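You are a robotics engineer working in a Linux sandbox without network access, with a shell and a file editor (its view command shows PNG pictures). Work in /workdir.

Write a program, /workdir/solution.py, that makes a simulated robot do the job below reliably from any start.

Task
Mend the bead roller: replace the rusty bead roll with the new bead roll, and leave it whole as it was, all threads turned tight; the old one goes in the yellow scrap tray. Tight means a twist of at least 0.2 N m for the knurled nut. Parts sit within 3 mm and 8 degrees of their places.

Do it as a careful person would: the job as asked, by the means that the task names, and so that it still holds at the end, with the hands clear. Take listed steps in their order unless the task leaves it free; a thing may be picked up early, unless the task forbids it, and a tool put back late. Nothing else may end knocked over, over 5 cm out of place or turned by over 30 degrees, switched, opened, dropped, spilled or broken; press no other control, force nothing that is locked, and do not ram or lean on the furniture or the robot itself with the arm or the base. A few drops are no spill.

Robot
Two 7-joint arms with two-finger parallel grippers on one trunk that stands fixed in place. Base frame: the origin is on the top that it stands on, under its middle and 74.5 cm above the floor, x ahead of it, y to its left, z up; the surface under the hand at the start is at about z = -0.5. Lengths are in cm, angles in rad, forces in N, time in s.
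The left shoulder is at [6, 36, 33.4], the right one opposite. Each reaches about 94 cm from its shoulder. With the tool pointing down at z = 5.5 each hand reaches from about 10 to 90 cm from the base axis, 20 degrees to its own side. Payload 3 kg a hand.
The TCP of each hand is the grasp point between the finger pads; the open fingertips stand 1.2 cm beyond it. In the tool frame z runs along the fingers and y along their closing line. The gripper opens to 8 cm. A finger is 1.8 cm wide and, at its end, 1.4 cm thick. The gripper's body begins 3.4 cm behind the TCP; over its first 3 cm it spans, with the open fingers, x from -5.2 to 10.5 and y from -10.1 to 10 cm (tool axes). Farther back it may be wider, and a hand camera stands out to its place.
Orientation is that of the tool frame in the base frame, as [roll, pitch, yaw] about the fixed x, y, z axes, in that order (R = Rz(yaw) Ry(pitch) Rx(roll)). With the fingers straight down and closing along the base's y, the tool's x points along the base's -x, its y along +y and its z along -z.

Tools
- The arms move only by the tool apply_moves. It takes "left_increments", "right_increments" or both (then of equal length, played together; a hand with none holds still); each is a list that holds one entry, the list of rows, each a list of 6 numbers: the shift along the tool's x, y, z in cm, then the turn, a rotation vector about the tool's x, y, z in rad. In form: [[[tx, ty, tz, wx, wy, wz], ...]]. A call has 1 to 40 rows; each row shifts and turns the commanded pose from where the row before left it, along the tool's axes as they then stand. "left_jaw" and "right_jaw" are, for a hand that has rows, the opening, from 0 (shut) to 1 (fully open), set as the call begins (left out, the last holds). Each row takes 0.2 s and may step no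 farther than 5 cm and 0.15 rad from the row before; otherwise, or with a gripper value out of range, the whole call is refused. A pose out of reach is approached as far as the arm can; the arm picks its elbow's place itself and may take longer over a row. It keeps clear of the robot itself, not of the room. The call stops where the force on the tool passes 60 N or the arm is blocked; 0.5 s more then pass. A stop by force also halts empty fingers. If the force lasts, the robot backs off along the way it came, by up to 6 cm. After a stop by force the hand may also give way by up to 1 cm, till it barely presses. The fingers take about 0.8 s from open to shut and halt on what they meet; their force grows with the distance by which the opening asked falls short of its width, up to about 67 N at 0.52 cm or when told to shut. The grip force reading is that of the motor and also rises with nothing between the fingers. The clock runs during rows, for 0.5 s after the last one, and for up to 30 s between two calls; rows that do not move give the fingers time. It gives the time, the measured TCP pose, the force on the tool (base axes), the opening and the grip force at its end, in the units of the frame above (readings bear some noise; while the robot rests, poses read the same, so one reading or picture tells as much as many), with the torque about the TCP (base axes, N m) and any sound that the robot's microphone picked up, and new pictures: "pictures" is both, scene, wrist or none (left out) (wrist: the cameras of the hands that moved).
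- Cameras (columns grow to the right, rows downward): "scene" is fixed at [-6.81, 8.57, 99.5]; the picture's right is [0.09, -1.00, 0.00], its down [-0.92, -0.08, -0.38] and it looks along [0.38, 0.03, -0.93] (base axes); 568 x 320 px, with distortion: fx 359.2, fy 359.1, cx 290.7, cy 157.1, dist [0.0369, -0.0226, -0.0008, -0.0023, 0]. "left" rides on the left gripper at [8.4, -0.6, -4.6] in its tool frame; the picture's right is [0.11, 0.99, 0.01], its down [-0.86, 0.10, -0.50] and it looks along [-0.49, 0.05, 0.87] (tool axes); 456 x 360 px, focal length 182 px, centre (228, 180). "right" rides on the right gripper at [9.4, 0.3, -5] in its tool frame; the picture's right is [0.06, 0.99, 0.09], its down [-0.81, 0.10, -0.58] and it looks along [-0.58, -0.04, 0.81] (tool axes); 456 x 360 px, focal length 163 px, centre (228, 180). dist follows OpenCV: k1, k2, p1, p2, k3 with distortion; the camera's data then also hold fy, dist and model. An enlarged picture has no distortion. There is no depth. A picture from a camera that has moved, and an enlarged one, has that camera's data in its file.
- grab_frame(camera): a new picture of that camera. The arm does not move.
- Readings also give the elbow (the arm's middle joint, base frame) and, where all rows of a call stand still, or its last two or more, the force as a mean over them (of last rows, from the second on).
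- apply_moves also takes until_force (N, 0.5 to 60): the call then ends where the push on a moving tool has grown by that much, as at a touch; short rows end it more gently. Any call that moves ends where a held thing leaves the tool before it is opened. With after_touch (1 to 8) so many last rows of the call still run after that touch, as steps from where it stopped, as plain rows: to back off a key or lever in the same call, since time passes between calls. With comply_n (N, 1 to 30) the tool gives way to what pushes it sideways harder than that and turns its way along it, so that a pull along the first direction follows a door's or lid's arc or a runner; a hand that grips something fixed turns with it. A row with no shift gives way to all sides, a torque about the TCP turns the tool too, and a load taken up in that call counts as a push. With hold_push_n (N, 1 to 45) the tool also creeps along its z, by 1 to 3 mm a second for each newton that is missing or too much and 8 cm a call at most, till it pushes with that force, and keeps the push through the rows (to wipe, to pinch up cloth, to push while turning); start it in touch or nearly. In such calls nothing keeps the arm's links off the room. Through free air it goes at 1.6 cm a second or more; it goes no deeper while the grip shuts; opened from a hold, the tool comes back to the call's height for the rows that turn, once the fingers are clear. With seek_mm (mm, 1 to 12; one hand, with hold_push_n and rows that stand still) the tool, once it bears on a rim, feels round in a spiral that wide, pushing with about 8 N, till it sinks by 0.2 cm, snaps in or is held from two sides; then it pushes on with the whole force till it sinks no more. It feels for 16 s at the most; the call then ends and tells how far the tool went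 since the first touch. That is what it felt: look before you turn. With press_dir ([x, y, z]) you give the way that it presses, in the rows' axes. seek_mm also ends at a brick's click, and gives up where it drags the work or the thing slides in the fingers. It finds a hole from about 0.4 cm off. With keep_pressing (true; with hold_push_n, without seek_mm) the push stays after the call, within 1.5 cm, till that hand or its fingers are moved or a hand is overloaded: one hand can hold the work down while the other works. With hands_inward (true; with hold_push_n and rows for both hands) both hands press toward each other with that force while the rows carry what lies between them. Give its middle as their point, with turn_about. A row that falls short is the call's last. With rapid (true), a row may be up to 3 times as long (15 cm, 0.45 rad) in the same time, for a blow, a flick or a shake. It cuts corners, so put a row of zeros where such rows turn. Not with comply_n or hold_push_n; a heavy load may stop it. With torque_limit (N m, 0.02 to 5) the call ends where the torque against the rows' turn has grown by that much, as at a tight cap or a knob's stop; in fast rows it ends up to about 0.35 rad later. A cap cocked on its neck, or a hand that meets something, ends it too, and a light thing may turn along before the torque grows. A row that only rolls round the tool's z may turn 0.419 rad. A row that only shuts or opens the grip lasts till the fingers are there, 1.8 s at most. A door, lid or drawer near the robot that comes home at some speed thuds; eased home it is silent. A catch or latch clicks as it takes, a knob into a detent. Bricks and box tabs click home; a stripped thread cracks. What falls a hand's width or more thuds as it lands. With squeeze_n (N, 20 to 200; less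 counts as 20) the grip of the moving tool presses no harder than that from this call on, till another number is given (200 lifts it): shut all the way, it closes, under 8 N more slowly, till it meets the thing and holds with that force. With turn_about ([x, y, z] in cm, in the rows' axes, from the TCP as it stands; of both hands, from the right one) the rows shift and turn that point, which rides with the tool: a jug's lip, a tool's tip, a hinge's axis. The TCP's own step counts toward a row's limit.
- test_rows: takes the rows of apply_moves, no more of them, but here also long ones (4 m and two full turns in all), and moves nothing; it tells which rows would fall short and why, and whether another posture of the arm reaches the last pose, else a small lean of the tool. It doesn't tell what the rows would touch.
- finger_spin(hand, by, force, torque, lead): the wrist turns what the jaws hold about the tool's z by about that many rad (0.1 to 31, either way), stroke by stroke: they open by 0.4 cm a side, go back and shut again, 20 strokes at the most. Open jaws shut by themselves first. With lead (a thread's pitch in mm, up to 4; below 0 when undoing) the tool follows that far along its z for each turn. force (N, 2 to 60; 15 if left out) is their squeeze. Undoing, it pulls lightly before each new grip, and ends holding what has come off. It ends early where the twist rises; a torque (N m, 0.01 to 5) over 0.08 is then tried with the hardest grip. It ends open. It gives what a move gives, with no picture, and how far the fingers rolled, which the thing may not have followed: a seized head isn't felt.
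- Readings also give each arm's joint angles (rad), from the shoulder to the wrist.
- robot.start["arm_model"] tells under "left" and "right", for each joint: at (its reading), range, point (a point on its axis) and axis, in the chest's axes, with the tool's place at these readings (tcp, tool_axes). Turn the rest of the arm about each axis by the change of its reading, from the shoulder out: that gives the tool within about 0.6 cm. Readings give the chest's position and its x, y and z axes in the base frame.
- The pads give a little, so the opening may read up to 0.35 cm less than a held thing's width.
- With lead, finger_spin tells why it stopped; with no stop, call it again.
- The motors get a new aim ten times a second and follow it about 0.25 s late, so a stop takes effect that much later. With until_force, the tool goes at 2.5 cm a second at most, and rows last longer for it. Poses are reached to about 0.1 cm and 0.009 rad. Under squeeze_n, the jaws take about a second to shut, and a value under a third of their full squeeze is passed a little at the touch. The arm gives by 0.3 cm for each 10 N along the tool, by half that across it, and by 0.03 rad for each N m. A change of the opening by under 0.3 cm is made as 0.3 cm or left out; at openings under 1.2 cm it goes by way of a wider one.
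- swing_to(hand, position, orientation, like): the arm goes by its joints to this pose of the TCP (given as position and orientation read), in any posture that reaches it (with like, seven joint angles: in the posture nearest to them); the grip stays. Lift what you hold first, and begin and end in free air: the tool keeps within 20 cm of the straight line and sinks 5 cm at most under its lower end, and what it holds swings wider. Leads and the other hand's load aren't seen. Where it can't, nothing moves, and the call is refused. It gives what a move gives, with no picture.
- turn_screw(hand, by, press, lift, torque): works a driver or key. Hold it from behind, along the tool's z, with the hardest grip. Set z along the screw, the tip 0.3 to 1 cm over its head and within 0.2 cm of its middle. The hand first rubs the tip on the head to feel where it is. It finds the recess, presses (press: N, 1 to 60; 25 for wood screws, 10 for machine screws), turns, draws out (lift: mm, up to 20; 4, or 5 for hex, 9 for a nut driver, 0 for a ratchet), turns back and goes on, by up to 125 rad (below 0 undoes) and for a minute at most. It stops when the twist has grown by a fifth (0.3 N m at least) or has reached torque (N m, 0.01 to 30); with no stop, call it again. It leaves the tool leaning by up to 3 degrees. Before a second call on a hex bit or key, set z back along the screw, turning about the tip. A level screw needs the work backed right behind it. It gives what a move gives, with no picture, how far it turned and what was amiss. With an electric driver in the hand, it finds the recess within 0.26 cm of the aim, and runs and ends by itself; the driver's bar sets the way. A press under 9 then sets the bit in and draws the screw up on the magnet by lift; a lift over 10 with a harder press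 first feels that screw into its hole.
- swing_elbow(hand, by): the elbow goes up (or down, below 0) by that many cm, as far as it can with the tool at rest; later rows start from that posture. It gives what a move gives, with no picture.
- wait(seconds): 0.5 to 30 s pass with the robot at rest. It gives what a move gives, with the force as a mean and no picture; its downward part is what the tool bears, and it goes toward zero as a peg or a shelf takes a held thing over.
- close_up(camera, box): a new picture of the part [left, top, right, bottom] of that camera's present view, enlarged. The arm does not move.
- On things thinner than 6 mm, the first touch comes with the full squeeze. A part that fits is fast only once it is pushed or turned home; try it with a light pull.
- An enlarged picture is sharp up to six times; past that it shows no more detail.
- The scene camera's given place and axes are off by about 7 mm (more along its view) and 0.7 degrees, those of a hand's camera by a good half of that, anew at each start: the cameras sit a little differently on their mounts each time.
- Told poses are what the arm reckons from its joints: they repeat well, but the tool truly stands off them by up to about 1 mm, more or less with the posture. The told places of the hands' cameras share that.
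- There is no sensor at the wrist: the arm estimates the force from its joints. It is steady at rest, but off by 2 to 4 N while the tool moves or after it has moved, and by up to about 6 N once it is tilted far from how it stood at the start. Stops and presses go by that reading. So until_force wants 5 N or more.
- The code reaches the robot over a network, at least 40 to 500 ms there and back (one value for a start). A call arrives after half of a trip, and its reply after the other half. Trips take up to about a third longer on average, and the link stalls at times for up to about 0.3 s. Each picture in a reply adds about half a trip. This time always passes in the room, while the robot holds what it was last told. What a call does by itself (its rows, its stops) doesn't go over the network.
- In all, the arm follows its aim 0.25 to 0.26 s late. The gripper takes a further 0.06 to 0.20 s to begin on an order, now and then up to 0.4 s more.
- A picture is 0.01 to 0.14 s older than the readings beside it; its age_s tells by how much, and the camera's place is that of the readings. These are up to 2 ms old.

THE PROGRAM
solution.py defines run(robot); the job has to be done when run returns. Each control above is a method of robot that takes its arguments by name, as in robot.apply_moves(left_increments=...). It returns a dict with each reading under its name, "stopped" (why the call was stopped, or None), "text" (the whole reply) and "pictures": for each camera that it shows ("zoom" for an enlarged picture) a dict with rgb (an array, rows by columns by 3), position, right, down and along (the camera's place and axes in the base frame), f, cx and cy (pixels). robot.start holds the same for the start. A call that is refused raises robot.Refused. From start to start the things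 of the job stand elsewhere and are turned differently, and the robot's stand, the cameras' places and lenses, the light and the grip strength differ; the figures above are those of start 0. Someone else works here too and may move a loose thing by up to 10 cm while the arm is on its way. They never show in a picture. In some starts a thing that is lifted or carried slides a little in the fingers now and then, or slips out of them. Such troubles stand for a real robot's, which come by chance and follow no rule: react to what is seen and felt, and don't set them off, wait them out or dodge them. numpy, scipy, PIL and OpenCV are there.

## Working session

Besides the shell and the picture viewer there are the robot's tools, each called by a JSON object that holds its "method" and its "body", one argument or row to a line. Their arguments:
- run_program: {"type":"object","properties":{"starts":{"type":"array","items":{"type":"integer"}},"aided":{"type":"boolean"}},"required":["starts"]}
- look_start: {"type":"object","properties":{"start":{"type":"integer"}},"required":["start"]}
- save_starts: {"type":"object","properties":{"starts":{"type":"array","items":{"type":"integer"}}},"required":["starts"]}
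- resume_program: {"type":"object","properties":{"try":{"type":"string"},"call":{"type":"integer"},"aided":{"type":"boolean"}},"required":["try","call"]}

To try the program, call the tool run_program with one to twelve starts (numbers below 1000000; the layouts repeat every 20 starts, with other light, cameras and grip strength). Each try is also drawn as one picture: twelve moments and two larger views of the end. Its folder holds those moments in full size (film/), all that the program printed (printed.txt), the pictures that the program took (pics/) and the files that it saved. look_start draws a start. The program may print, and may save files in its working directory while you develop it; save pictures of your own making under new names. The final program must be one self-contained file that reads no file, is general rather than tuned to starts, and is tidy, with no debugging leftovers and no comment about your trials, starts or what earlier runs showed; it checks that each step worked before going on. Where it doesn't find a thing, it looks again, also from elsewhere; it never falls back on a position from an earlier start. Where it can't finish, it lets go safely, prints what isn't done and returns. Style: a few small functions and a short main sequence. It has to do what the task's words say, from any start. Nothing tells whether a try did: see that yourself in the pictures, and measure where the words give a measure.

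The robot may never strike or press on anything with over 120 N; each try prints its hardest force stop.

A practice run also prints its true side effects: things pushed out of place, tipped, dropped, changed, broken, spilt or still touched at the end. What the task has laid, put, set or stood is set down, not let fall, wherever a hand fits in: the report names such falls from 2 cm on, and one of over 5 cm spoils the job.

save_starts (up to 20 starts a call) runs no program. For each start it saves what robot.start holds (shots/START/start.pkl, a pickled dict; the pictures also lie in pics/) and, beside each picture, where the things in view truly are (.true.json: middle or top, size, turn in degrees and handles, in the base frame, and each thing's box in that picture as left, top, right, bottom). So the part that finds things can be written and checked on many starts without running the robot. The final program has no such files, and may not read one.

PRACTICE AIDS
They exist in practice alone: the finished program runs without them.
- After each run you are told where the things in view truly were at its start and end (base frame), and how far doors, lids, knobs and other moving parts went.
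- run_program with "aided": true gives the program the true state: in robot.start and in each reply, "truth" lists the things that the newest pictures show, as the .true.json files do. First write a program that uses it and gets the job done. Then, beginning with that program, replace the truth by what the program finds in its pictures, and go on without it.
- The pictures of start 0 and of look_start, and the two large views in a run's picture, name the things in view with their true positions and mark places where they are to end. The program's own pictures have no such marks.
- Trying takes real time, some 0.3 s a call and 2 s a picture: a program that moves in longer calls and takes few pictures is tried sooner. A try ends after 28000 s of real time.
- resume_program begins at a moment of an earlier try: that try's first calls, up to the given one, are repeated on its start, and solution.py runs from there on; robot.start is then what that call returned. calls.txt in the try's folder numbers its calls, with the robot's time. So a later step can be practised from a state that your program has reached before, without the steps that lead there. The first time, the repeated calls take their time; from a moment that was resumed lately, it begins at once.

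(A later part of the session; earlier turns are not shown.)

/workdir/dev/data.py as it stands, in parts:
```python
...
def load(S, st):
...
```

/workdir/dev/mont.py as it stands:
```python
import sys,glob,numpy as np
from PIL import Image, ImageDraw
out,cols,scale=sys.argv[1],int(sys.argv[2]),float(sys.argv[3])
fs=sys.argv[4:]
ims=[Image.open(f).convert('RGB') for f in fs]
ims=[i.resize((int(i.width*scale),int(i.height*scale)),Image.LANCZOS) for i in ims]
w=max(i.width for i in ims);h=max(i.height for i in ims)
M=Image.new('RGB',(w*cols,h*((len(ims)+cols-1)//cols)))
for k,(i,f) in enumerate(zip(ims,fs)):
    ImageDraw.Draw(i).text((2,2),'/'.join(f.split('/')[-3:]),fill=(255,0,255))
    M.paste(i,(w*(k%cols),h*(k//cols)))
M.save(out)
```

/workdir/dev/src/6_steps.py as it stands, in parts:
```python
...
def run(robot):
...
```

{"method": "run_program", "body": {
  "starts": [212,213,214,215,216,217,218,219,220,221,222,223]
}}

```text
start 212: the program ran to its end; ended at 852 s after 548 calls; force stops 0; side effects: none; picture: runs/053_start212/film.png
truly, at the start (base frame, cm): bead roller frame middle [35.7, -2.0, 5.1], turned -86.0 degrees; new bead roll middle [35.4, 38.4, 2.8], turned -59.0 degrees; bridge bar middle [35.7, -2.0, 9.1], turned -86.0 degrees; knurled nut middle [35.2, 5.4, 10.1], turned -86.0 degrees; knurled nut middle [36.2, -9.4, 10.3], turned -56.0 degrees; rusty bead roll middle [35.7, -2.0, 5.8], turned -86.0 degrees; yellow scrap tray top [33.2, -23.9, 0.4], turned -84.0 degrees; bead roller leaflet middle [61.6, -0.9, 13.2], turned -94.0 degrees; scrap tray middle [33.2, -23.9, 1.5], turned -84.0 degrees
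truly, at the end (base frame, cm): bead roller frame middle [35.8, -2.0, 5.1], turned -86.0 degrees; new bead roll middle [35.8, -2.1, 5.8], turned -86.0 degrees; bridge bar middle [35.8, -1.9, 9.1], turned -86.0 degrees; bearing keeper middle [35.5, 2.6, 7.6], turned -86.0 degrees; bearing keeper middle [36.1, -6.6, 7.6], turned -86.0 degrees; knurled nut middle [35.3, 5.4, 10.1], turned 120.0 degrees; knurled nut middle [36.3, -9.4, 10.1], turned 80.0 degrees; rusty bead roll middle [33.2, -23.8, 2.1], turned -44.0 degrees; yellow scrap tray top [33.2, -23.9, 0.4], turned -84.0 degrees; roll rest middle [37.2, 37.5, 1.6], turned -95.0 degrees; shop rag middle [62.7, 83.5, 17.0], its own corners [[58.0, 90.3, 16.2], [65.0, 91.1, 16.3], [74.8, 81.7, 18.8], [58.2, 71.6, 16.4]], 53% lying open
Trying again: the bridge bar has not gone home.
The bead roller is mended.

start 213: the program ran to its end; ended at 1019 s after 598 calls; force stops 0; side effects: none; picture: runs/053_start213/film.png
truly, at the start (base frame, cm): bead roller frame middle [34.1, 8.2, 4.5], turned -111.0 degrees; new bead roll middle [36.6, 43.3, 2.1], turned 34.0 degrees; bridge bar middle [34.1, 8.2, 8.6], turned -111.0 degrees; bearing keeper middle [35.8, 12.7, 7.0], turned -111.0 degrees; bearing keeper middle [32.5, 3.7, 7.0], turned -111.0 degrees; knurled nut middle [36.8, 15.3, 9.8], turned 151.0 degrees; knurled nut middle [31.5, 1.1, 9.7], turned -117.0 degrees; rusty bead roll middle [34.1, 8.2, 5.2], turned -111.0 degrees; bead roller leaflet middle [58.4, 20.9, 12.5], turned -92.0 degrees; scrap tray middle [32.2, -17.9, 0.6], turned -115.0 degrees; roll rest middle [37.6, 43.3, 0.9], turned -94.0 degrees
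truly, at the end (base frame, cm): bead roller frame middle [34.0, 8.0, 4.5], turned -111.0 degrees; new bead roll middle [34.0, 8.0, 5.2], turned -111.0 degrees; bridge bar middle [34.0, 8.0, 8.6], turned -111.0 degrees; bearing keeper middle [35.7, 12.4, 7.0], turned -111.0 degrees; bearing keeper middle [32.3, 3.6, 7.0], turned -111.0 degrees; knurled nut middle [36.8, 15.1, 9.6], turned -60.0 degrees; knurled nut middle [31.3, 0.9, 9.6], turned -166.0 degrees; rusty bead roll middle [32.6, -17.6, 1.3], turned -135.0 degrees; yellow scrap tray top [32.2, -17.9, -0.4], turned -115.0 degrees; roll rest middle [37.6, 43.3, 0.9], turned -94.0 degrees
Trying again: the keeper slipped out of the fingers.
Trying again: the keeper cannot be set down there.
The bead roller is mended.

start 214: the program ran to its end; ended at 1089 s after 591 calls; force stops 0; side effects: none; picture: runs/053_start214/film.png
truly, at the start (base frame, cm): bead roller frame middle [28.2, 11.6, 5.3], turned -105.0 degrees; new bead roll middle [27.6, 40.8, 2.9], turned -38.0 degrees; bridge bar middle [28.2, 11.6, 9.6], turned -105.0 degrees; bearing keeper middle [29.5, 16.3, 7.9], turned -105.0 degrees; bearing keeper middle [26.9, 6.9, 7.9], turned -105.0 degrees; knurled nut middle [30.2, 19.2, 10.8], turned -60.0 degrees; knurled nut middle [26.1, 4.1, 10.6], turned -105.0 degrees; rusty bead roll middle [28.2, 11.6, 6.1], turned -105.0 degrees; yellow scrap tray top [35.9, -14.0, 0.3], turned -54.0 degrees; bead roller leaflet middle [56.5, 14.6, 13.2], turned -90.0 degrees; scrap tray middle [35.9, -14.0, 1.5], turned -54.0 degrees; roll rest middle [26.3, 42.8, 1.7], turned -92.0 degrees
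truly, at the end (base frame, cm): bead roller frame middle [28.2, 11.7, 5.3], turned -110.0 degrees; new bead roll middle [28.2, 11.7, 6.1], turned -110.0 degrees; bridge bar middle [28.2, 11.8, 9.6], turned -110.0 degrees; bearing keeper middle [29.8, 16.3, 7.9], turned -110.0 degrees; bearing keeper middle [26.6, 7.1, 7.9], turned -110.0 degrees; knurled nut middle [30.9, 19.1, 10.6], turned -135.0 degrees; knurled nut middle [25.5, 4.4, 10.6], turned 134.0 degrees; rusty bead roll middle [35.9, -13.8, 2.1], turned -105.0 degrees; yellow scrap tray top [35.9, -14.0, 0.3], turned -54.0 degrees; roll rest middle [26.3, 42.8, 1.7], turned -92.0 degrees
Trying again: the keeper slipped out of the fingers.
Trying again: the keeper was not where it had been.
Trying again: the knurled nut slipped out of the fingers.
The bead roller is mended.

start 215: the program ran to its end; ended at 811 s after 497 calls; force stops 0; side effects: none; picture: runs/053_start215/film.png
truly, at the start (base frame, cm): bead roller frame middle [38.8, 10.3, 4.9], turned -108.0 degrees; new bead roll middle [31.8, 37.9, 2.4], turned 140.0 degrees; bridge bar middle [38.8, 10.3, 9.2], turned -108.0 degrees; bearing keeper middle [40.3, 15.1, 7.5], turned -108.0 degrees; bearing keeper middle [37.3, 5.5, 7.5], turned -108.0 degrees; knurled nut middle [41.2, 17.9, 10.4], turned -74.0 degrees; knurled nut middle [36.4, 2.7, 10.3], turned -108.0 degrees; rusty bead roll middle [38.8, 10.3, 5.7], turned -108.0 degrees; bead roller leaflet middle [59.7, 2.8, 12.6], turned -90.0 degrees; roll rest middle [33.2, 37.0, 1.2], turned -90.0 degrees; scrap tray middle [36.8, -21.9, 0.9], turned -122.0 degrees
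truly, at the end (base frame, cm): bead roller frame middle [38.8, 10.2, 4.9], turned -108.0 degrees; new bead roll middle [38.8, 10.1, 5.6], turned 72.0 degrees; bridge bar middle [38.8, 10.2, 9.2], turned -108.0 degrees; bearing keeper middle [40.3, 15.0, 7.5], turned -108.0 degrees; bearing keeper middle [37.2, 5.5, 7.5], turned -108.0 degrees; knurled nut middle [41.2, 17.8, 10.3], turned 6.0 degrees; knurled nut middle [36.4, 2.6, 10.3], turned -13.0 degrees; rusty bead roll middle [36.8, -22.1, 1.6], turned -121.0 degrees; yellow scrap tray top [36.8, -21.9, -0.2], turned -122.0 degrees; roll rest middle [33.2, 37.0, 1.2], turned -90.0 degrees
Trying again: the bridge bar has not gone home.
The bead roller is mended.

start 216: the program ran to its end; ended at 1187 s after 603 calls; force stops 1, the hardest at 63 N; side effects: none; picture: runs/053_start216/film.png
truly, at the start (base frame, cm): bead roller frame middle [21.6, 15.5, 4.5], turned -5.0 degrees; new bead roll middle [25.3, 33.3, 2.1], turned -179.0 degrees; bridge bar middle [21.6, 15.5, 8.6], turned -5.0 degrees; bearing keeper middle [16.8, 15.8, 7.0], turned -5.0 degrees; bearing keeper middle [26.3, 15.1, 7.0], turned -5.0 degrees; knurled nut middle [14.0, 16.1, 9.9], turned 72.0 degrees; knurled nut middle [29.1, 14.8, 9.8], turned -145.0 degrees; rusty bead roll middle [21.6, 15.5, 5.2], turned -5.0 degrees; bead roller leaflet middle [50.7, 3.2, 12.5], turned -98.0 degrees; roll rest middle [26.1, 35.3, 1.0], turned -90.0 degrees; shop rag middle [54.8, 85.1, 16.3], its own corners [[50.4, 92.1, 15.5], [57.4, 92.6, 15.6], [66.8, 82.8, 18.1], [49.8, 73.4, 15.7]], 53% lying open
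truly, at the end (base frame, cm): bead roller frame middle [21.8, 14.9, 4.5], turned -5.0 degrees; new bead roll middle [21.8, 14.9, 5.2], turned 175.0 degrees; bridge bar middle [21.8, 15.0, 8.6], turned -5.0 degrees; bearing keeper middle [17.1, 15.3, 7.0], turned -5.0 degrees; bearing keeper middle [26.5, 14.5, 7.0], turned -4.0 degrees; knurled nut middle [14.2, 15.5, 9.6], turned 133.0 degrees; knurled nut middle [29.3, 14.3, 9.6], turned 135.0 degrees; rusty bead roll middle [23.2, -15.2, 1.4], turned -26.0 degrees; yellow scrap tray top [23.0, -18.1, -0.4], turned -82.0 degrees; shop rag middle [54.8, 85.1, 16.3], its own corners [[50.4, 92.1, 15.5], [57.4, 92.6, 15.6], [66.8, 82.8, 18.1], [49.8, 73.4, 15.7]], 53% lying open; roll rest middle [26.1, 35.3, 1.0], turned -90.0 degrees; orange t-shirt middle [19.9, 78.8, 3.4], its own corners (two of the hem, then the upper outer ends) [[8.9, 79.6, 0.0], [21.7, 79.9, -0.6], [9.5, 69.1, 0.3], [12.6, 86.1, -0.6]], the middle of its top edge [31.5, 75.9, -0.2], 13% lying open
Trying again: the knurled nut was not where it had been.
The bead roller is mended.

start 217: the program ran to its end; ended at 865 s after 534 calls; force stops 0; side effects: none; picture: runs/053_start217/film.png
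truly, at the start (base frame, cm): bead roller frame middle [25.1, 5.2, 5.0], turned -163.0 degrees; new bead roll middle [34.2, 34.6, 2.6], turned 22.0 degrees; bridge bar middle [25.1, 5.2, 9.1], turned -163.0 degrees; bearing keeper middle [29.7, 6.6, 7.5], turned -163.0 degrees; knurled nut middle [32.5, 7.5, 10.2], turned -163.0 degrees; knurled nut middle [17.8, 2.9, 10.2], turned -163.0 degrees; rusty bead roll middle [25.1, 5.2, 5.7], turned -163.0 degrees; yellow scrap tray top [31.5, -15.1, 0.1], turned -90.0 degrees; bead roller leaflet middle [55.6, 21.2, 12.9], turned -79.0 degrees; scrap tray middle [31.5, -15.1, 1.2], turned -90.0 degrees
truly, at the end (base frame, cm): bead roller frame middle [25.3, 4.9, 5.0], turned -165.0 degrees; new bead roll middle [25.3, 4.9, 5.7], turned 15.0 degrees; bridge bar middle [25.3, 4.8, 9.1], turned -165.0 degrees; bearing keeper middle [20.7, 3.7, 7.5], turned -165.0 degrees; knurled nut middle [32.7, 7.0, 10.2], turned -52.0 degrees; knurled nut middle [17.9, 2.9, 10.2], turned -17.0 degrees; rusty bead roll middle [31.3, -15.1, 1.9], turned -149.0 degrees; yellow scrap tray top [31.5, -15.1, 0.1], turned -90.0 degrees; roll rest middle [33.3, 36.5, 1.4], turned -51.0 degrees; shop rag middle [49.4, 90.3, 16.7], its own corners [[44.0, 96.5, 15.9], [50.9, 98.1, 16.0], [61.7, 89.8, 18.5], [46.2, 77.9, 16.1]], 53% lying open; orange t-shirt middle [15.8, 78.8, 3.8], its own corners (two of the hem, then the upper outer ends) [[4.9, 77.9, 0.4], [17.4, 80.1, -0.2], [7.0, 67.7, 0.7], [7.5, 85.0, -0.2]], the middle of its top edge [27.8, 77.7, 0.2], 13% lying open
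The bead roller is mended.

start 218: the program ran to its end; ended at 819 s after 501 calls; force stops 0; side effects: none; picture: runs/053_start218/film.png
truly, at the start (base frame, cm): bead roller frame middle [25.8, 10.5, 5.0], turned -144.0 degrees; new bead roll middle [33.8, 38.3, 2.9], turned 97.0 degrees; bridge bar middle [25.8, 10.5, 9.0], turned -144.0 degrees; knurled nut middle [31.9, 15.0, 10.2], turned 149.0 degrees; knurled nut middle [19.6, 6.0, 10.1], turned -144.0 degrees; rusty bead roll middle [25.8, 10.5, 5.7], turned -144.0 degrees; yellow scrap tray top [36.2, -11.2, 0.1], turned -130.0 degrees; bead roller leaflet middle [60.8, 15.6, 13.0], turned -91.0 degrees; scrap tray middle [36.2, -11.2, 1.2], turned -130.0 degrees; roll rest middle [33.9, 38.3, 1.4], turned -83.0 degrees
truly, at the end (base frame, cm): bead roller frame middle [25.8, 10.4, 5.0], turned -145.0 degrees; new bead roll middle [25.8, 10.4, 5.7], turned 35.0 degrees; bridge bar middle [25.9, 10.5, 9.0], turned -145.0 degrees; bearing keeper middle [29.7, 13.1, 7.5], turned -145.0 degrees; bearing keeper middle [21.9, 7.7, 7.5], turned -145.0 degrees; knurled nut middle [32.0, 14.8, 10.1], turned -52.0 degrees; knurled nut middle [19.6, 6.1, 10.1], turned 103.0 degrees; rusty bead roll middle [36.3, -11.1, 1.8], turned -165.0 degrees; yellow scrap tray top [36.3, -11.1, 0.1], turned -130.0 degrees; roll rest middle [33.9, 38.3, 1.4], turned -83.0 degrees; orange t-shirt middle [26.2, 81.9, 3.8], its own corners (two of the hem, then the upper outer ends) [[15.2, 82.1, 0.5], [27.9, 83.0, -0.2], [16.3, 71.7, 0.8], [18.6, 88.8, -0.2]], the middle of its top edge [38.0, 79.5, 0.2], 13% lying open; shop rag middle [60.8, 89.8, 16.8], its own corners [[56.0, 96.6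, 15.9], [63.0, 97.5, 16.0], [72.9, 88.1, 18.6], [56.3, 77.9, 16.2]], 53% lying open
The bead roller is mended.

start 219: the program ran to its end; ended at 986 s after 490 calls; force stops 0; side effects: none; picture: runs/053_start219/film.png
truly, at the start (base frame, cm): bead roller frame middle [31.6, 9.6, 5.3], turned -169.0 degrees; new bead roll middle [35.8, 41.5, 2.9], turned 27.0 degrees; bridge bar middle [31.6, 9.6, 9.5], turned -169.0 degrees; bearing keeper middle [36.4, 10.5, 7.9], turned -169.0 degrees; bearing keeper middle [26.8, 8.6, 7.9], turned -169.0 degrees; knurled nut middle [39.2, 11.1, 10.7], turned -13.0 degrees; knurled nut middle [24.0, 8.1, 10.8], turned -113.0 degrees; rusty bead roll middle [31.6, 9.6, 6.1], turned -169.0 degrees; yellow scrap tray top [38.2, -21.6, 0.3], turned -114.0 degrees; bead roller leaflet middle [59.8, 8.3, 13.2], turned -90.0 degrees; scrap tray middle [38.2, -21.6, 1.4], turned -114.0 degrees; roll rest middle [33.8, 42.1, 1.7], turned -108.0 degrees
truly, at the end (base frame, cm): bead roller frame middle [31.5, 9.5, 5.3], turned -169.0 degrees; new bead roll middle [31.6, 9.5, 6.0], turned -169.0 degrees; bridge bar middle [31.6, 9.5, 9.5], turned -169.0 degrees; bearing keeper middle [36.3, 10.4, 7.9], turned -169.0 degrees; bearing keeper middle [26.8, 8.6, 7.9], turned -169.0 degrees; knurled nut middle [39.1, 11.0, 10.6], turned -46.0 degrees; knurled nut middle [23.9, 8.0, 10.6], turned 16.0 degrees; rusty bead roll middle [38.3, -21.7, 2.1], turned 105.0 degrees; yellow scrap tray top [38.2, -21.6, 0.3], turned -114.0 degrees; roll rest middle [33.8, 42.1, 1.7], turned -108.0 degrees
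The bead roller is mended.

start 220: the program ran to its end; ended at 820 s after 502 calls; force stops 0; side effects: none; picture: runs/053_start220/film.png
truly, at the start (base frame, cm): bead roller frame middle [28.7, 10.1, 5.0], turned -125.0 degrees; new bead roll middle [27.6, 41.6, 2.5], turned 37.0 degrees; bridge bar middle [28.7, 10.1, 9.2], turned -125.0 degrees; bearing keeper middle [31.6, 14.1, 7.6], turned -125.0 degrees; bearing keeper middle [25.9, 6.1, 7.6], turned -125.0 degrees; knurled nut middle [33.3, 16.6, 10.4], turned -103.0 degrees; knurled nut middle [24.2, 3.6, 10.4], turned -163.0 degrees; rusty bead roll middle [28.7, 10.1, 5.7], turned -125.0 degrees; yellow scrap tray top [23.7, -13.0, -0.1], turned -87.0 degrees; bead roller leaflet middle [52.5, 5.4, 12.8], turned -91.0 degrees; roll rest middle [26.8, 41.9, 1.3], turned -88.0 degrees
truly, at the end (base frame, cm): bead roller frame middle [28.7, 10.1, 5.0], turned -125.0 degrees; new bead roll middle [28.8, 10.2, 5.7], turned -125.0 degrees; bridge bar middle [28.8, 10.2, 9.2], turned -126.0 degrees; bearing keeper middle [31.6, 14.1, 7.6], turned -125.0 degrees; bearing keeper middle [25.8, 6.1, 7.6], turned -125.0 degrees; knurled nut middle [33.3, 16.5, 10.3], turned -37.0 degrees; knurled nut middle [24.2, 3.7, 10.3], turned 151.0 degrees; rusty bead roll middle [25.9, -13.0, 1.8], turned -91.0 degrees; yellow scrap tray top [23.7, -13.0, -0.1], turned -87.0 degrees; roll rest middle [26.8, 41.9, 1.3], turned -88.0 degrees
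The bead roller is mended.

start 221: the program ran to its end; ended at 911 s after 476 calls; force stops 0; side effects: none; picture: runs/053_start221/film.png
truly, at the start (base frame, cm): bead roller frame middle [22.5, 11.0, 5.3], turned -125.0 degrees; new bead roll middle [32.1, 36.6, 2.8], turned 157.0 degrees; bridge bar middle [22.5, 11.0, 9.6], turned -125.0 degrees; knurled nut middle [27.1, 17.6, 10.9], turned -169.0 degrees; knurled nut middle [18.0, 4.4, 10.9], turned -111.0 degrees; yellow scrap tray top [22.3, -15.7, 0.2], turned -111.0 degrees; bead roller leaflet middle [51.7, 9.4, 13.1], turned -92.0 degrees
truly, at the end (base frame, cm): bead roller frame middle [22.5, 11.0, 5.3], turned -125.0 degrees; new bead roll middle [22.5, 11.0, 6.1], turned 56.0 degrees; bridge bar middle [22.6, 11.0, 9.6], turned -125.0 degrees; bearing keeper middle [19.7, 6.9, 8.0], turned -125.0 degrees; knurled nut middle [27.0, 17.6, 10.7], turned 109.0 degrees; knurled nut middle [17.9, 4.4, 10.7], turned 161.0 degrees; rusty bead roll middle [22.3, -15.7, 2.1], turned -134.0 degrees; yellow scrap tray top [22.3, -15.7, 0.2], turned -111.0 degrees; roll rest middle [32.9, 38.7, 1.6], turned -96.0 degrees; shop rag middle [53.9, 89.5, 16.9], its own corners [[49.3, 96.3, 16.0], [56.3, 97.1, 16.1], [66.0, 87.5, 18.7], [49.3, 77.6, 16.3]], 53% lying open; orange t-shirt middle [19.2, 82.1, 3.9], its own corners (two of the hem, then the upper outer ends) [[8.3, 82.6, 0.6], [21.0, 83.2, -0.1], [9.1, 72.1, 0.9], [11.8, 89.2, -0.1]], the middle of its top edge [31.0, 79.6, 0.3], 13% lying open
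The bead roller is mended.

start 222: the program ran to its end; ended at 735 s after 471 calls; force stops 0; side effects: none; picture: runs/053_start222/film.png
truly, at the start (base frame, cm): bead roller frame middle [21.3, 1.1, 5.2], turned -82.0 degrees; new bead roll middle [23.5, 33.4, 2.8], turned -167.0 degrees; bridge bar middle [21.3, 1.1, 9.3], turned -82.0 degrees; knurled nut middle [20.2, 8.6, 10.5], turned 79.0 degrees; knurled nut middle [22.4, -6.5, 10.4], turned 39.0 degrees; rusty bead roll middle [21.3, 1.1, 6.0], turned -82.0 degrees; yellow scrap tray top [28.1, -27.1, 0.3], turned -112.0 degrees; bead roller leaflet middle [51.5, 12.4, 13.2], turned -85.0 degrees; scrap tray middle [28.1, -27.1, 1.4], turned -112.0 degrees
truly, at the end (base frame, cm): bead roller frame middle [21.3, 0.9, 5.2], turned -82.0 degrees; new bead roll middle [21.3, 0.9, 5.9], turned 98.0 degrees; bridge bar middle [21.4, 1.0, 9.3], turned -82.0 degrees; bearing keeper middle [20.7, 5.7, 7.7], turned -83.0 degrees; bearing keeper middle [22.0, -3.8, 7.7], turned -82.0 degrees; knurled nut middle [20.3, 8.5, 10.4], turned -152.0 degrees; knurled nut middle [22.3, -6.7, 10.4], turned 9.0 degrees; rusty bead roll middle [29.1, -25.0, 2.1], turned -90.0 degrees; yellow scrap tray top [28.1, -27.1, 0.3], turned -112.0 degrees; shop rag middle [42.6, 83.1, 17.0], its own corners [[37.1, 89.2, 16.2], [43.9, 90.9, 16.3], [54.8, 82.7, 18.8], [39.5, 70.7, 16.4]], 53% lying open; roll rest middle [22.7, 34.3, 1.7], turned -81.0 degrees; orange t-shirt middle [9.1, 71.2, 4.1], its own corners (two of the hem, then the upper outer ends) [[-1.8, 70.3, 0.7], [10.7, 72.6, 0.1], [0.4, 60.1, 1.0], [0.8, 77.3, 0.1]], the middle of its top edge [21.1, 70.3, 0.5], 13% lying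 open
The bead roller is mended.

start 223: the program ran to its end; ended at 887 s after 558 calls; force stops 0; side effects: none; picture: runs/053_start223/film.png
truly, at the start (base frame, cm): bead roller frame middle [28.8, 21.4, 4.7], turned -115.0 degrees; new bead roll middle [28.4, 47.1, 2.2], turned 152.0 degrees; bridge bar middle [28.8, 21.4, 8.9], turned -115.0 degrees; bearing keeper middle [30.9, 25.8, 7.3], turned -115.0 degrees; bearing keeper middle [26.8, 16.9, 7.3], turned -115.0 degrees; knurled nut middle [32.1, 28.5, 10.0], turned -115.0 degrees; knurled nut middle [25.6, 14.3, 10.0], turned -115.0 degrees; rusty bead roll middle [28.8, 21.4, 5.4], turned -115.0 degrees; yellow scrap tray top [33.1, -11.3, -0.3], turned -88.0 degrees; bead roller leaflet middle [56.6, 20.0, 12.5], turned -92.0 degrees; roll rest middle [27.7, 45.9, 1.0], turned -93.0 degrees
truly, at the end (base frame, cm): bead roller frame middle [28.8, 21.4, 4.7], turned -115.0 degrees; new bead roll middle [28.9, 21.4, 5.4], turned -115.0 degrees; bridge bar middle [28.9, 21.4, 8.9], turned -115.0 degrees; bearing keeper middle [30.9, 25.8, 7.3], turned -115.0 degrees; bearing keeper middle [26.7, 16.9, 7.3], turned -115.0 degrees; knurled nut middle [32.1, 28.5, 10.0], turned 124.0 degrees; knurled nut middle [25.5, 14.3, 10.0], turned 128.0 degrees; rusty bead roll middle [33.0, -11.4, 1.5], turned -134.0 degrees; yellow scrap tray top [33.1, -11.3, -0.3], turned -88.0 degrees; roll rest middle [27.7, 45.9, 1.0], turned -93.0 degrees; shop rag middle [54.1, 92.0, 16.3], its own corners [[49.0, 98.5, 15.5], [56.0, 99.7, 15.6], [66.3, 90.8, 18.1], [50.2, 79.8, 15.7]], 53% lying open
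The bead roller is mended.
```

```bash
cd /workdir; cat > dev/ends.py <<'E'
"""ends.py RUNPREFIX : first and last film moment of each try"""
from PIL import Image, ImageDraw
import glob,sys
runs=sorted(glob.glob('/workdir/runs/%s_start*'%sys.argv[1])); W,H=320,200
sheet=Image.new('RGB',(W*6,H*-(-len(runs)//3)))
for i,r in enumerate(runs):
    fs=sorted(glob.glob(r+'/film/*'))
    for j,f in enumerate((fs[0],fs[-1])):
        im=Image.open(f).convert('RGB').resize((W,H),Image.LANCZOS); ImageDraw.Draw(im).text((4,0),r[-3:]+' '+('start','end')[j],fill='yellow')
        sheet.paste(im,(((i%3)*2+j)*W,(i//3)*H))
sheet.save('/tmp/ends.png')
E
python3 dev/ends.py 053; python3 - <<'E'
import glob,json,subprocess
fs=[]
for s in (217,221):
    c=[f for f in sorted(glob.glob(f'/workdir/runs/053_start{s}/pics/*_right.json')) if json.load(open(f))['position'][2]>21.5]
    fs+=[f[:-4]+'png' for f in c[-2:]]
subprocess.run(['python3','/workdir/dev/mont.py','/tmp/m.png','4','0.9',*fs])
E
```

```text
(no output)
```

View /tmp/ends.png

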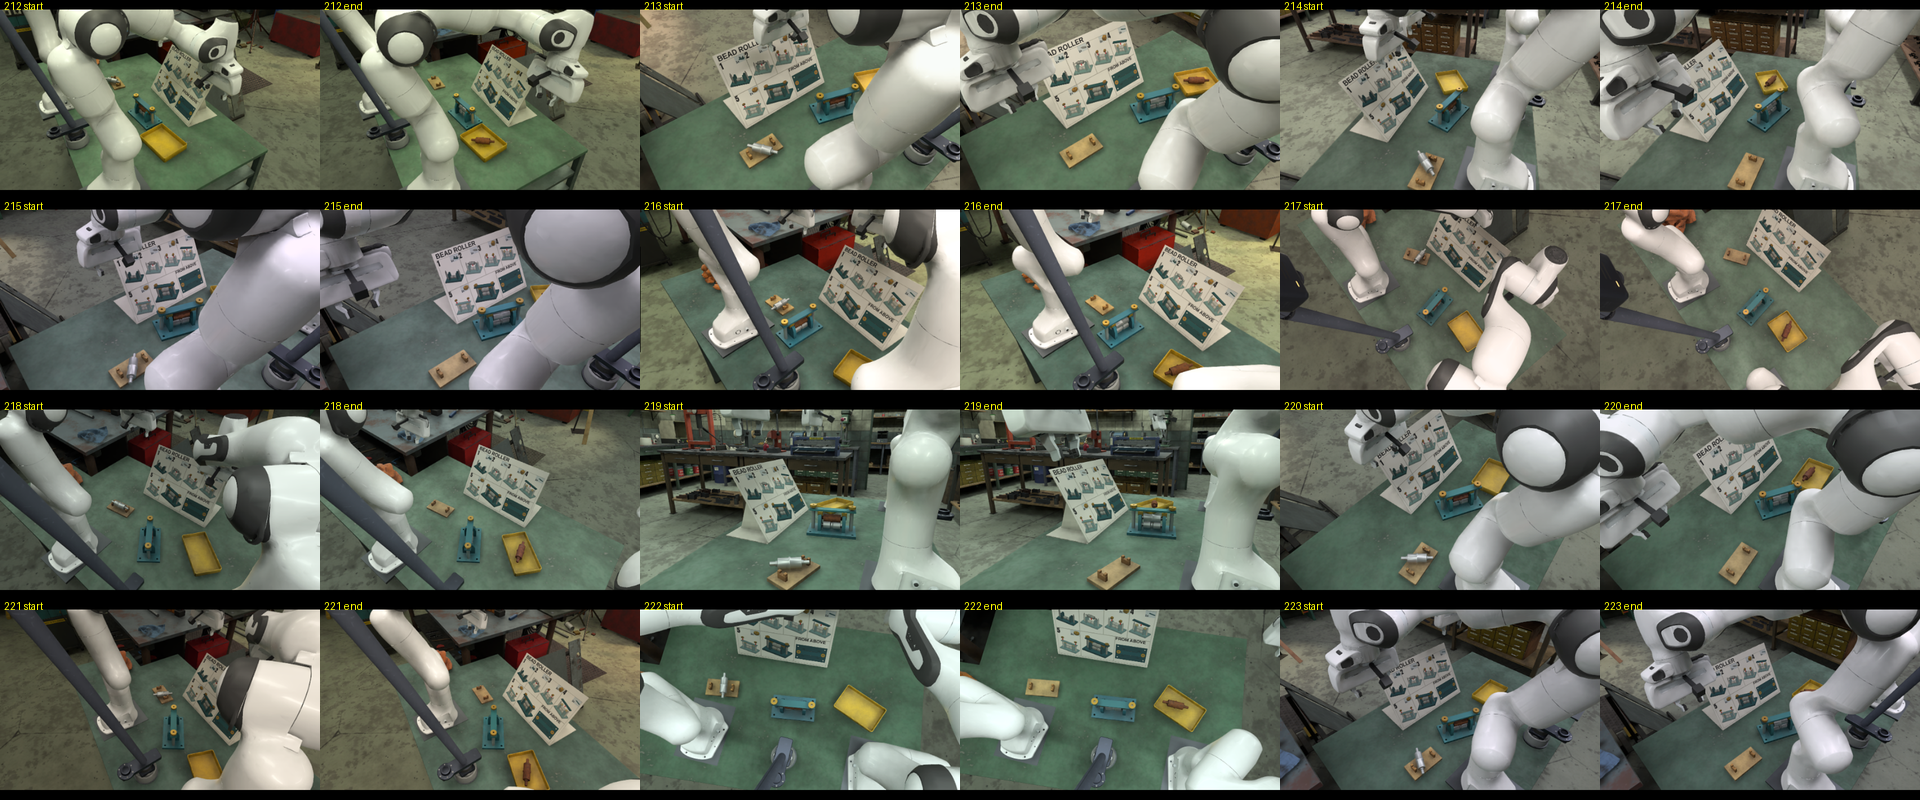

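View /tmp/m.png

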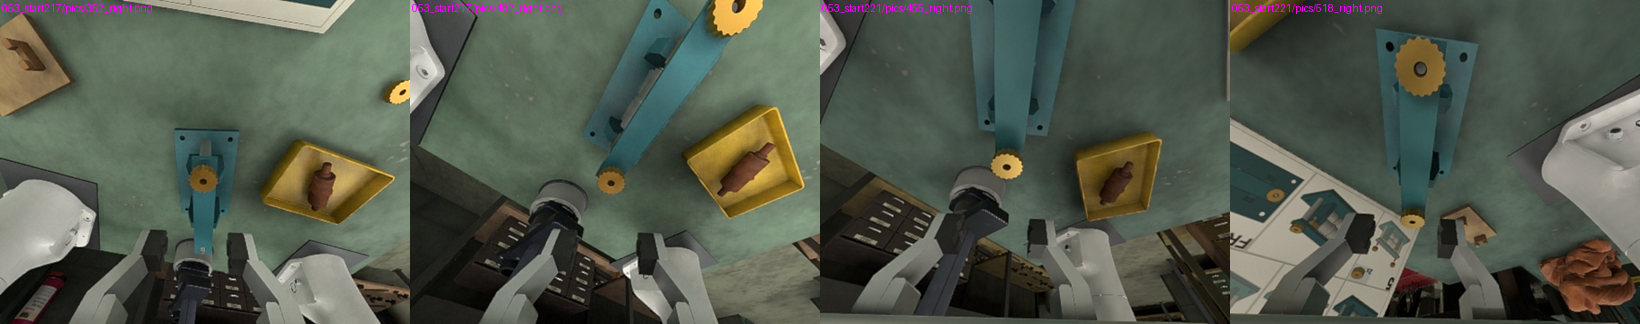

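```bash
cd /workdir && cat > dev/keepers.py <<'E'
"""keepers.py RUN.. : the picture after the second keeper was seated"""
import glob,json,subprocess,sys
fs=[]
for run in sys.argv[1:]:
    P=sorted(glob.glob(f'/workdir/runs/{run}/pics/*.png')); full=[(f,'zoom' in g) for f,g in zip(P,P[1:]+['']) if 'zoom' not in f and '/000_' not in f]
    z=lambda f: json.load(open(f[:-3]+'json'))['position'][2]
    c=[f for i,(f,zo) in enumerate(full[:-7]) if zo and not any(x[1] for x in full[i+1:i+7]) and min(z(x[0]) for x in full[i+1:i+4])<10]
    fs.append(c[-1])
subprocess.run(['python3','/workdir/dev/mont.py','/tmp/m.png',str(len(fs)),'1',*fs])
E
python3 dev/keepers.py 053_start217 053_start221
```

```text
(no output)
```

View /tmp/m.png

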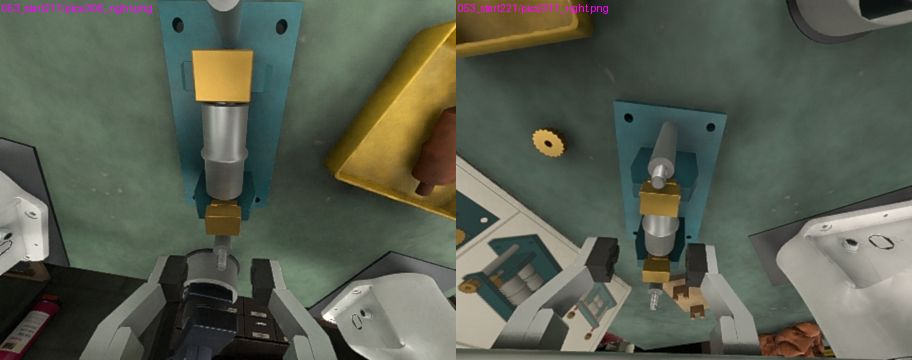

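{"method": "run_program", "body": {
  "starts": [224,225,226,227,228,229,230,231]
}}

```text
start 224: the program ran to its end; ended at 999 s after 547 calls; force stops 0; side effects: none; picture: runs/054_start224/film.png
truly, at the start (base frame, cm): bead roller frame middle [27.5, 10.3, 5.3], turned -90.0 degrees; new bead roll middle [28.1, 37.6, 2.9], turned -138.0 degrees; bridge bar middle [27.5, 10.3, 9.5], turned -90.0 degrees; knurled nut middle [27.5, 18.1, 10.8], turned -39.0 degrees; knurled nut middle [27.6, 2.6, 10.7], turned 41.0 degrees; rusty bead roll middle [27.5, 10.3, 6.1], turned -90.0 degrees; yellow scrap tray top [27.6, -16.2, 0.3], turned -70.0 degrees; bead roller leaflet middle [52.9, 17.2, 13.2], turned -91.0 degrees; roll rest middle [30.5, 38.2, 1.7], turned -109.0 degrees; scrap tray middle [27.6, -16.2, 1.4], turned -70.0 degrees
truly, at the end (base frame, cm): bead roller frame middle [27.6, 10.3, 5.3], turned -90.0 degrees; new bead roll middle [27.6, 10.3, 6.1], turned 90.0 degrees; bridge bar middle [27.6, 10.3, 9.5], turned -90.0 degrees; bearing keeper middle [27.6, 15.2, 7.9], turned -90.0 degrees; bearing keeper middle [27.6, 5.5, 7.9], turned -90.0 degrees; knurled nut middle [27.5, 18.0, 10.6], turned 52.0 degrees; knurled nut middle [27.6, 2.5, 10.6], turned -157.0 degrees; rusty bead roll middle [28.0, -15.3, 2.1], turned -76.0 degrees; yellow scrap tray top [27.6, -16.2, 0.3], turned -70.0 degrees; roll rest middle [30.5, 38.2, 1.7], turned -109.0 degrees
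Trying again: the new roll cannot be set down there.
Trying again: the new roll slipped out of the fingers.
The bead roller is mended.

start 225: the program ran to its end; ended at 970 s after 553 calls; force stops 0; side effects: none; picture: runs/054_start225/film.png
truly, at the start (base frame, cm): bead roller frame middle [23.1, 11.1, 4.9], turned -70.0 degrees; new bead roll middle [32.5, 39.7, 2.6], turned -172.0 degrees; bridge bar middle [23.1, 11.1, 9.0], turned -70.0 degrees; bearing keeper middle [21.5, 15.5, 7.4], turned -70.0 degrees; bearing keeper middle [24.8, 6.7, 7.4], turned -70.0 degrees; knurled nut middle [20.5, 18.1, 10.2], turned 173.0 degrees; knurled nut middle [25.7, 4.1, 10.1], turned 88.0 degrees; rusty bead roll middle [23.1, 11.1, 5.6], turned -70.0 degrees; yellow scrap tray top [33.5, -14.1, 0.1], turned -93.0 degrees; bead roller leaflet middle [61.7, 14.3, 13.0], turned -94.0 degrees; roll rest middle [34.4, 39.9, 1.4], turned -66.0 degrees; scrap tray middle [33.5, -14.1, 1.3], turned -93.0 degrees
truly, at the end (base frame, cm): bead roller frame middle [23.4, 10.9, 4.9], turned -69.0 degrees; new bead roll middle [23.4, 11.0, 5.6], turned 111.0 degrees; bridge bar middle [23.4, 11.0, 8.9], turned -70.0 degrees; bearing keeper middle [21.7, 15.3, 7.4], turned -69.0 degrees; bearing keeper middle [25.0, 6.5, 7.4], turned -69.0 degrees; knurled nut middle [20.7, 17.9, 10.0], turned 118.0 degrees; knurled nut middle [26.1, 3.9, 10.0], turned 90.0 degrees; rusty bead roll middle [33.5, -15.0, 1.9], turned -104.0 degrees; yellow scrap tray top [33.5, -14.1, 0.1], turned -93.0 degrees; roll rest middle [34.4, 39.9, 1.4], turned -66.0 degrees; orange t-shirt middle [26.5, 84.5, 3.8], its own corners (two of the hem, then the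 upper outer ends) [[15.5, 84.7, 0.5], [28.2, 85.7, -0.1], [16.7, 74.3, 0.8], [18.9, 91.5, -0.2]], the middle of its top edge [38.3, 82.3, 0.3], 13% lying open
Trying again: the bridge bar was not where it had been.
The bead roller is mended.

start 226: the program ran to its end; ended at 1049 s after 617 calls; force stops 0; side effects: none; picture: runs/054_start226/film.png
truly, at the start (base frame, cm): bead roller frame middle [35.9, 1.4, 4.8], turned -97.0 degrees; new bead roll middle [35.0, 27.9, 2.4], turned 17.0 degrees; bridge bar middle [35.9, 1.4, 9.0], turned -97.0 degrees; knurled nut middle [36.9, 9.1, 10.0], turned -97.0 degrees; knurled nut middle [34.9, -6.2, 10.0], turned -97.0 degrees; rusty bead roll middle [35.9, 1.4, 5.6], turned -97.0 degrees; yellow scrap tray top [32.1, -24.5, -0.1], turned -106.0 degrees; bead roller leaflet middle [57.6, 1.4, 12.7], turned -95.0 degrees; scrap tray middle [32.1, -24.5, 1.0], turned -106.0 degrees; roll rest middle [35.5, 26.8, 1.2], turned -118.0 degrees
truly, at the end (base frame, cm): bead roller frame middle [35.8, 1.4, 4.8], turned -99.0 degrees; new bead roll middle [35.8, 1.4, 5.5], turned 81.0 degrees; bridge bar middle [35.9, 1.4, 9.0], turned -99.0 degrees; bearing keeper middle [36.6, 6.1, 7.4], turned -97.0 degrees; bearing keeper middle [35.1, -3.4, 7.4], turned 81.0 degrees; knurled nut middle [37.0, 9.0, 10.0], turned 81.0 degrees; knurled nut middle [34.7, -6.3, 10.0], turned 123.0 degrees; rusty bead roll middle [33.2, -22.2, 1.7], turned -103.0 degrees; yellow scrap tray top [32.1, -24.5, -0.1], turned -106.0 degrees; orange t-shirt middle [29.2, 71.3, 3.6], its own corners (two of the hem, then the upper outer ends) [[18.3, 72.4, 0.2], [31.1, 72.3, -0.4], [18.6, 61.9, 0.6],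 [22.2, 78.8, -0.4]], the middle of its top edge [40.8, 68.1, 0.0], 13% lying open; shop rag middle [64.3, 76.6, 16.6], its own corners [[60.1, 83.7, 15.7], [67.1, 84.1, 15.8], [76.3, 73.9, 18.3], [59.0, 65.0, 15.9]], 53% lying open
Trying again: the keeper slipped out of the fingers.
Trying again: the left arm has not got all the way.
Trying again: the knurled nut slipped out of the fingers.
The bead roller is mended.

start 227: the program ran to its end; ended at 1001 s after 586 calls; force stops 0; side effects: none; picture: runs/054_start227/film.png
truly, at the start (base frame, cm): bead roller frame middle [26.4, 15.1, 5.2], turned -75.0 degrees; new bead roll middle [25.9, 40.6, 2.8], turned -161.0 degrees; bridge bar middle [26.4, 15.1, 9.3], turned -75.0 degrees; knurled nut middle [24.4, 22.4, 10.4], turned 170.0 degrees; knurled nut middle [28.3, 7.8, 10.5], turned 177.0 degrees; rusty bead roll middle [26.4, 15.1, 5.9], turned -75.0 degrees; bead roller leaflet middle [49.1, 11.8, 13.2], turned -96.0 degrees; roll rest middle [25.3, 42.3, 1.6], turned -89.0 degrees
truly, at the end (base frame, cm): bead roller frame middle [26.3, 14.8, 5.2], turned -75.0 degrees; new bead roll middle [26.3, 14.9, 5.9], turned 105.0 degrees; bridge bar middle [26.3, 14.9, 9.3], turned -74.0 degrees; bearing keeper middle [25.2, 19.4, 7.7], turned -75.0 degrees; bearing keeper middle [27.6, 10.2, 7.7], turned -75.0 degrees; knurled nut middle [24.4, 22.2, 10.3], turned 115.0 degrees; knurled nut middle [28.3, 7.5, 10.3], turned 53.0 degrees; rusty bead roll middle [22.3, -15.6, 2.0], turned -105.0 degrees; yellow scrap tray top [22.4, -16.0, 0.3], turned -74.0 degrees; roll rest middle [25.3, 42.3, 1.6], turned -89.0 degrees; shop rag middle [55.3, 86.2, 17.0], its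 own corners [[51.1, 93.3, 16.1], [58.2, 93.7, 16.2], [67.3, 83.5, 18.8], [49.9, 74.7, 16.4]], 53% lying open; orange t-shirt middle [20.2, 81.1, 4.0], its own corners (two of the hem, then the upper outer ends) [[9.3, 82.3, 0.7], [22.0, 82.1, 0.0], [9.5, 71.8, 1.0], [13.2, 88.7, 0.0]], the middle of its top edge [31.8, 77.8, 0.4], 13% lying open
Trying again: the new roll slipped out of the fingers.
The bead roller is mended.

start 228: the program ran to its end; ended at 1052 s after 627 calls; force stops 0; side effects: none; picture: runs/054_start228/film.png
truly, at the start (base frame, cm): bead roller frame middle [23.2, 11.6, 5.0], turned -159.0 degrees; new bead roll middle [25.7, 43.4, 2.6], turned -156.0 degrees; bridge bar middle [23.2, 11.6, 9.2], turned -159.0 degrees; bearing keeper middle [27.7, 13.3, 7.6], turned -159.0 degrees; knurled nut middle [30.4, 14.4, 10.5], turned -30.0 degrees; knurled nut middle [15.9, 8.8, 10.5], turned 3.0 degrees; rusty bead roll middle [23.2, 11.6, 5.8], turned -159.0 degrees; yellow scrap tray top [31.7, -12.9, 0.1], turned -89.0 degrees; bead roller leaflet middle [52.9, 8.8, 13.0], turned -85.0 degrees; roll rest middle [22.9, 44.3, 1.4], turned -84.0 degrees
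truly, at the end (base frame, cm): bead roller frame middle [23.1, 11.5, 5.0], turned -159.0 degrees; new bead roll middle [23.1, 11.5, 5.8], turned 21.0 degrees; bridge bar middle [23.2, 11.4, 9.2], turned -159.0 degrees; bearing keeper middle [27.6, 13.2, 7.6], turned -159.0 degrees; bearing keeper middle [18.6, 9.7, 7.6], turned -159.0 degrees; knurled nut middle [30.4, 14.3, 10.3], turned 97.0 degrees; knurled nut middle [15.9, 8.7, 10.3], turned 176.0 degrees; rusty bead roll middle [31.8, -13.0, 1.8], turned 150.0 degrees; yellow scrap tray top [31.7, -12.9, 0.1], turned -89.0 degrees; roll rest middle [22.9, 44.3, 1.4], turned -84.0 degrees; shop rag middle [42.7, 93.1, 16.8], its own corners [[37.1, 99.2, 15.9], [43.9, 101.0, 16.0], [55.0, 93.0, 18.6], [39.9, 80.7, 16.1]], 53% lying open
Trying again: the keeper slipped out of the fingers.
Trying again: the knurled nut slipped out of the fingers.
The bead roller is mended.

start 229: the program ran to its end; ended at 763 s after 476 calls; force stops 0; side effects: none; picture: runs/054_start229/film.png
truly, at the start (base frame, cm): bead roller frame middle [37.5, 18.6, 5.2], turned -76.0 degrees; new bead roll middle [32.0, 41.4, 2.7], turned 21.0 degrees; bridge bar middle [37.5, 18.6, 9.5], turned -76.0 degrees; knurled nut middle [35.6, 26.3, 10.6], turned -76.0 degrees; knurled nut middle [39.5, 10.9, 10.6], turned 177.0 degrees; rusty bead roll middle [37.5, 18.6, 5.9], turned -76.0 degrees; yellow scrap tray top [29.2, -20.1, 0.1], turned -90.0 degrees; bead roller leaflet middle [59.2, 10.1, 13.0], turned -91.0 degrees; roll rest middle [32.0, 41.4, 1.5], turned -123.0 degrees
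truly, at the end (base frame, cm): bead roller frame middle [37.5, 18.5, 5.2], turned -76.0 degrees; new bead roll middle [37.5, 18.4, 5.9], turned -76.0 degrees; bridge bar middle [37.5, 18.5, 9.5], turned -76.0 degrees; bearing keeper middle [36.2, 23.3, 7.8], turned -76.0 degrees; bearing keeper middle [38.7, 13.7, 7.8], turned -76.0 degrees; knurled nut middle [35.5, 26.2, 10.6], turned 53.0 degrees; knurled nut middle [39.4, 10.8, 10.6], turned 69.0 degrees; rusty bead roll middle [31.3, -18.0, 1.9], turned -103.0 degrees; yellow scrap tray top [29.2, -20.1, 0.1], turned -90.0 degrees; roll rest middle [32.0, 41.4, 1.5], turned -123.0 degrees
The bead roller is mended.

start 230: the program ran to its end; ended at 687 s after 451 calls; force stops 0; side effects: none; picture: runs/054_start230/film.png
truly, at the start (base frame, cm): bead roller frame middle [33.5, 10.3, 5.0], turned -133.0 degrees; new bead roll middle [39.7, 44.8, 2.7], turned 154.0 degrees; bridge bar middle [33.5, 10.3, 9.0], turned -133.0 degrees; bearing keeper middle [36.7, 13.6, 7.5], turned -133.0 degrees; bearing keeper middle [30.3, 6.9, 7.5], turned -133.0 degrees; knurled nut middle [38.6, 15.6, 10.1], turned -133.0 degrees; knurled nut middle [28.4, 4.9, 10.1], turned -133.0 degrees; rusty bead roll middle [33.5, 10.3, 5.8], turned -133.0 degrees; yellow scrap tray top [24.6, -18.5, 0.3], turned -99.0 degrees; bead roller leaflet middle [58.8, 16.8, 13.2], turned -90.0 degrees; scrap tray middle [24.6, -18.5, 1.5], turned -99.0 degrees
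truly, at the end (base frame, cm): bead roller frame middle [33.5, 10.3, 5.0], turned -133.0 degrees; new bead roll middle [33.5, 10.3, 5.8], turned 47.0 degrees; bridge bar middle [33.5, 10.3, 9.0], turned -133.0 degrees; bearing keeper middle [36.6, 13.6, 7.5], turned -133.0 degrees; bearing keeper middle [30.3, 6.9, 7.5], turned -134.0 degrees; knurled nut middle [38.6, 15.7, 10.1], turned -46.0 degrees; knurled nut middle [28.4, 4.9, 10.1], turned 16.0 degrees; rusty bead roll middle [24.5, -16.4, 2.1], turned -95.0 degrees; yellow scrap tray top [24.6, -18.5, 0.3], turned -99.0 degrees; roll rest middle [38.0, 46.1, 1.6], turned -76.0 degrees
The bead roller is mended.

start 231: the program ran to its end; ended at 1064 s after 592 calls; force stops 0; side effects: none; picture: runs/054_start231/film.png
truly, at the start (base frame, cm): bead roller frame middle [19.0, 18.1, 4.9], turned -96.0 degrees; new bead roll middle [27.3, 42.0, 2.5], turned -164.0 degrees; bridge bar middle [19.0, 18.1, 9.0], turned -96.0 degrees; knurled nut middle [19.8, 25.7, 10.0], turned -96.0 degrees; knurled nut middle [18.2, 10.5, 10.2], turned -82.0 degrees; rusty bead roll middle [19.0, 18.1, 5.6], turned -96.0 degrees; yellow scrap tray top [27.2, -17.2, 0.0], turned -97.0 degrees; bead roller leaflet middle [58.0, 9.8, 12.9], turned -93.0 degrees; roll rest middle [29.0, 41.6, 1.3], turned -129.0 degrees
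truly, at the end (base frame, cm): bead roller frame middle [19.1, 17.9, 4.9], turned -96.0 degrees; new bead roll middle [19.2, 17.9, 5.6], turned 84.0 degrees; bridge bar middle [19.2, 18.0, 9.0], turned -96.0 degrees; bearing keeper middle [19.6, 22.7, 7.4], turned -96.0 degrees; bearing keeper middle [18.6, 13.1, 7.4], turned -96.0 degrees; knurled nut middle [20.0, 25.5, 10.0], turned 42.0 degrees; knurled nut middle [18.3, 10.3, 10.0], turned 149.0 degrees; rusty bead roll middle [29.1, -15.4, 1.8], turned -104.0 degrees; yellow scrap tray top [27.2, -17.2, 0.0], turned -97.0 degrees; roll rest middle [29.0, 41.6, 1.3], turned -129.0 degrees; orange t-shirt middle [21.5, 80.4, 3.7], its own corners (two of the hem, then the upper outer ends) [[10.5, 80.6, 0.4], [23.2, 81.6, -0.3], [11.8, 70.2, 0.7], [13.8, 87.3, -0.3]], the middle of its top edge [33.3, 78.3, 0.1], 13% lying open
Trying again: the keeper was not where it had been.
The bead roller is mended.
```

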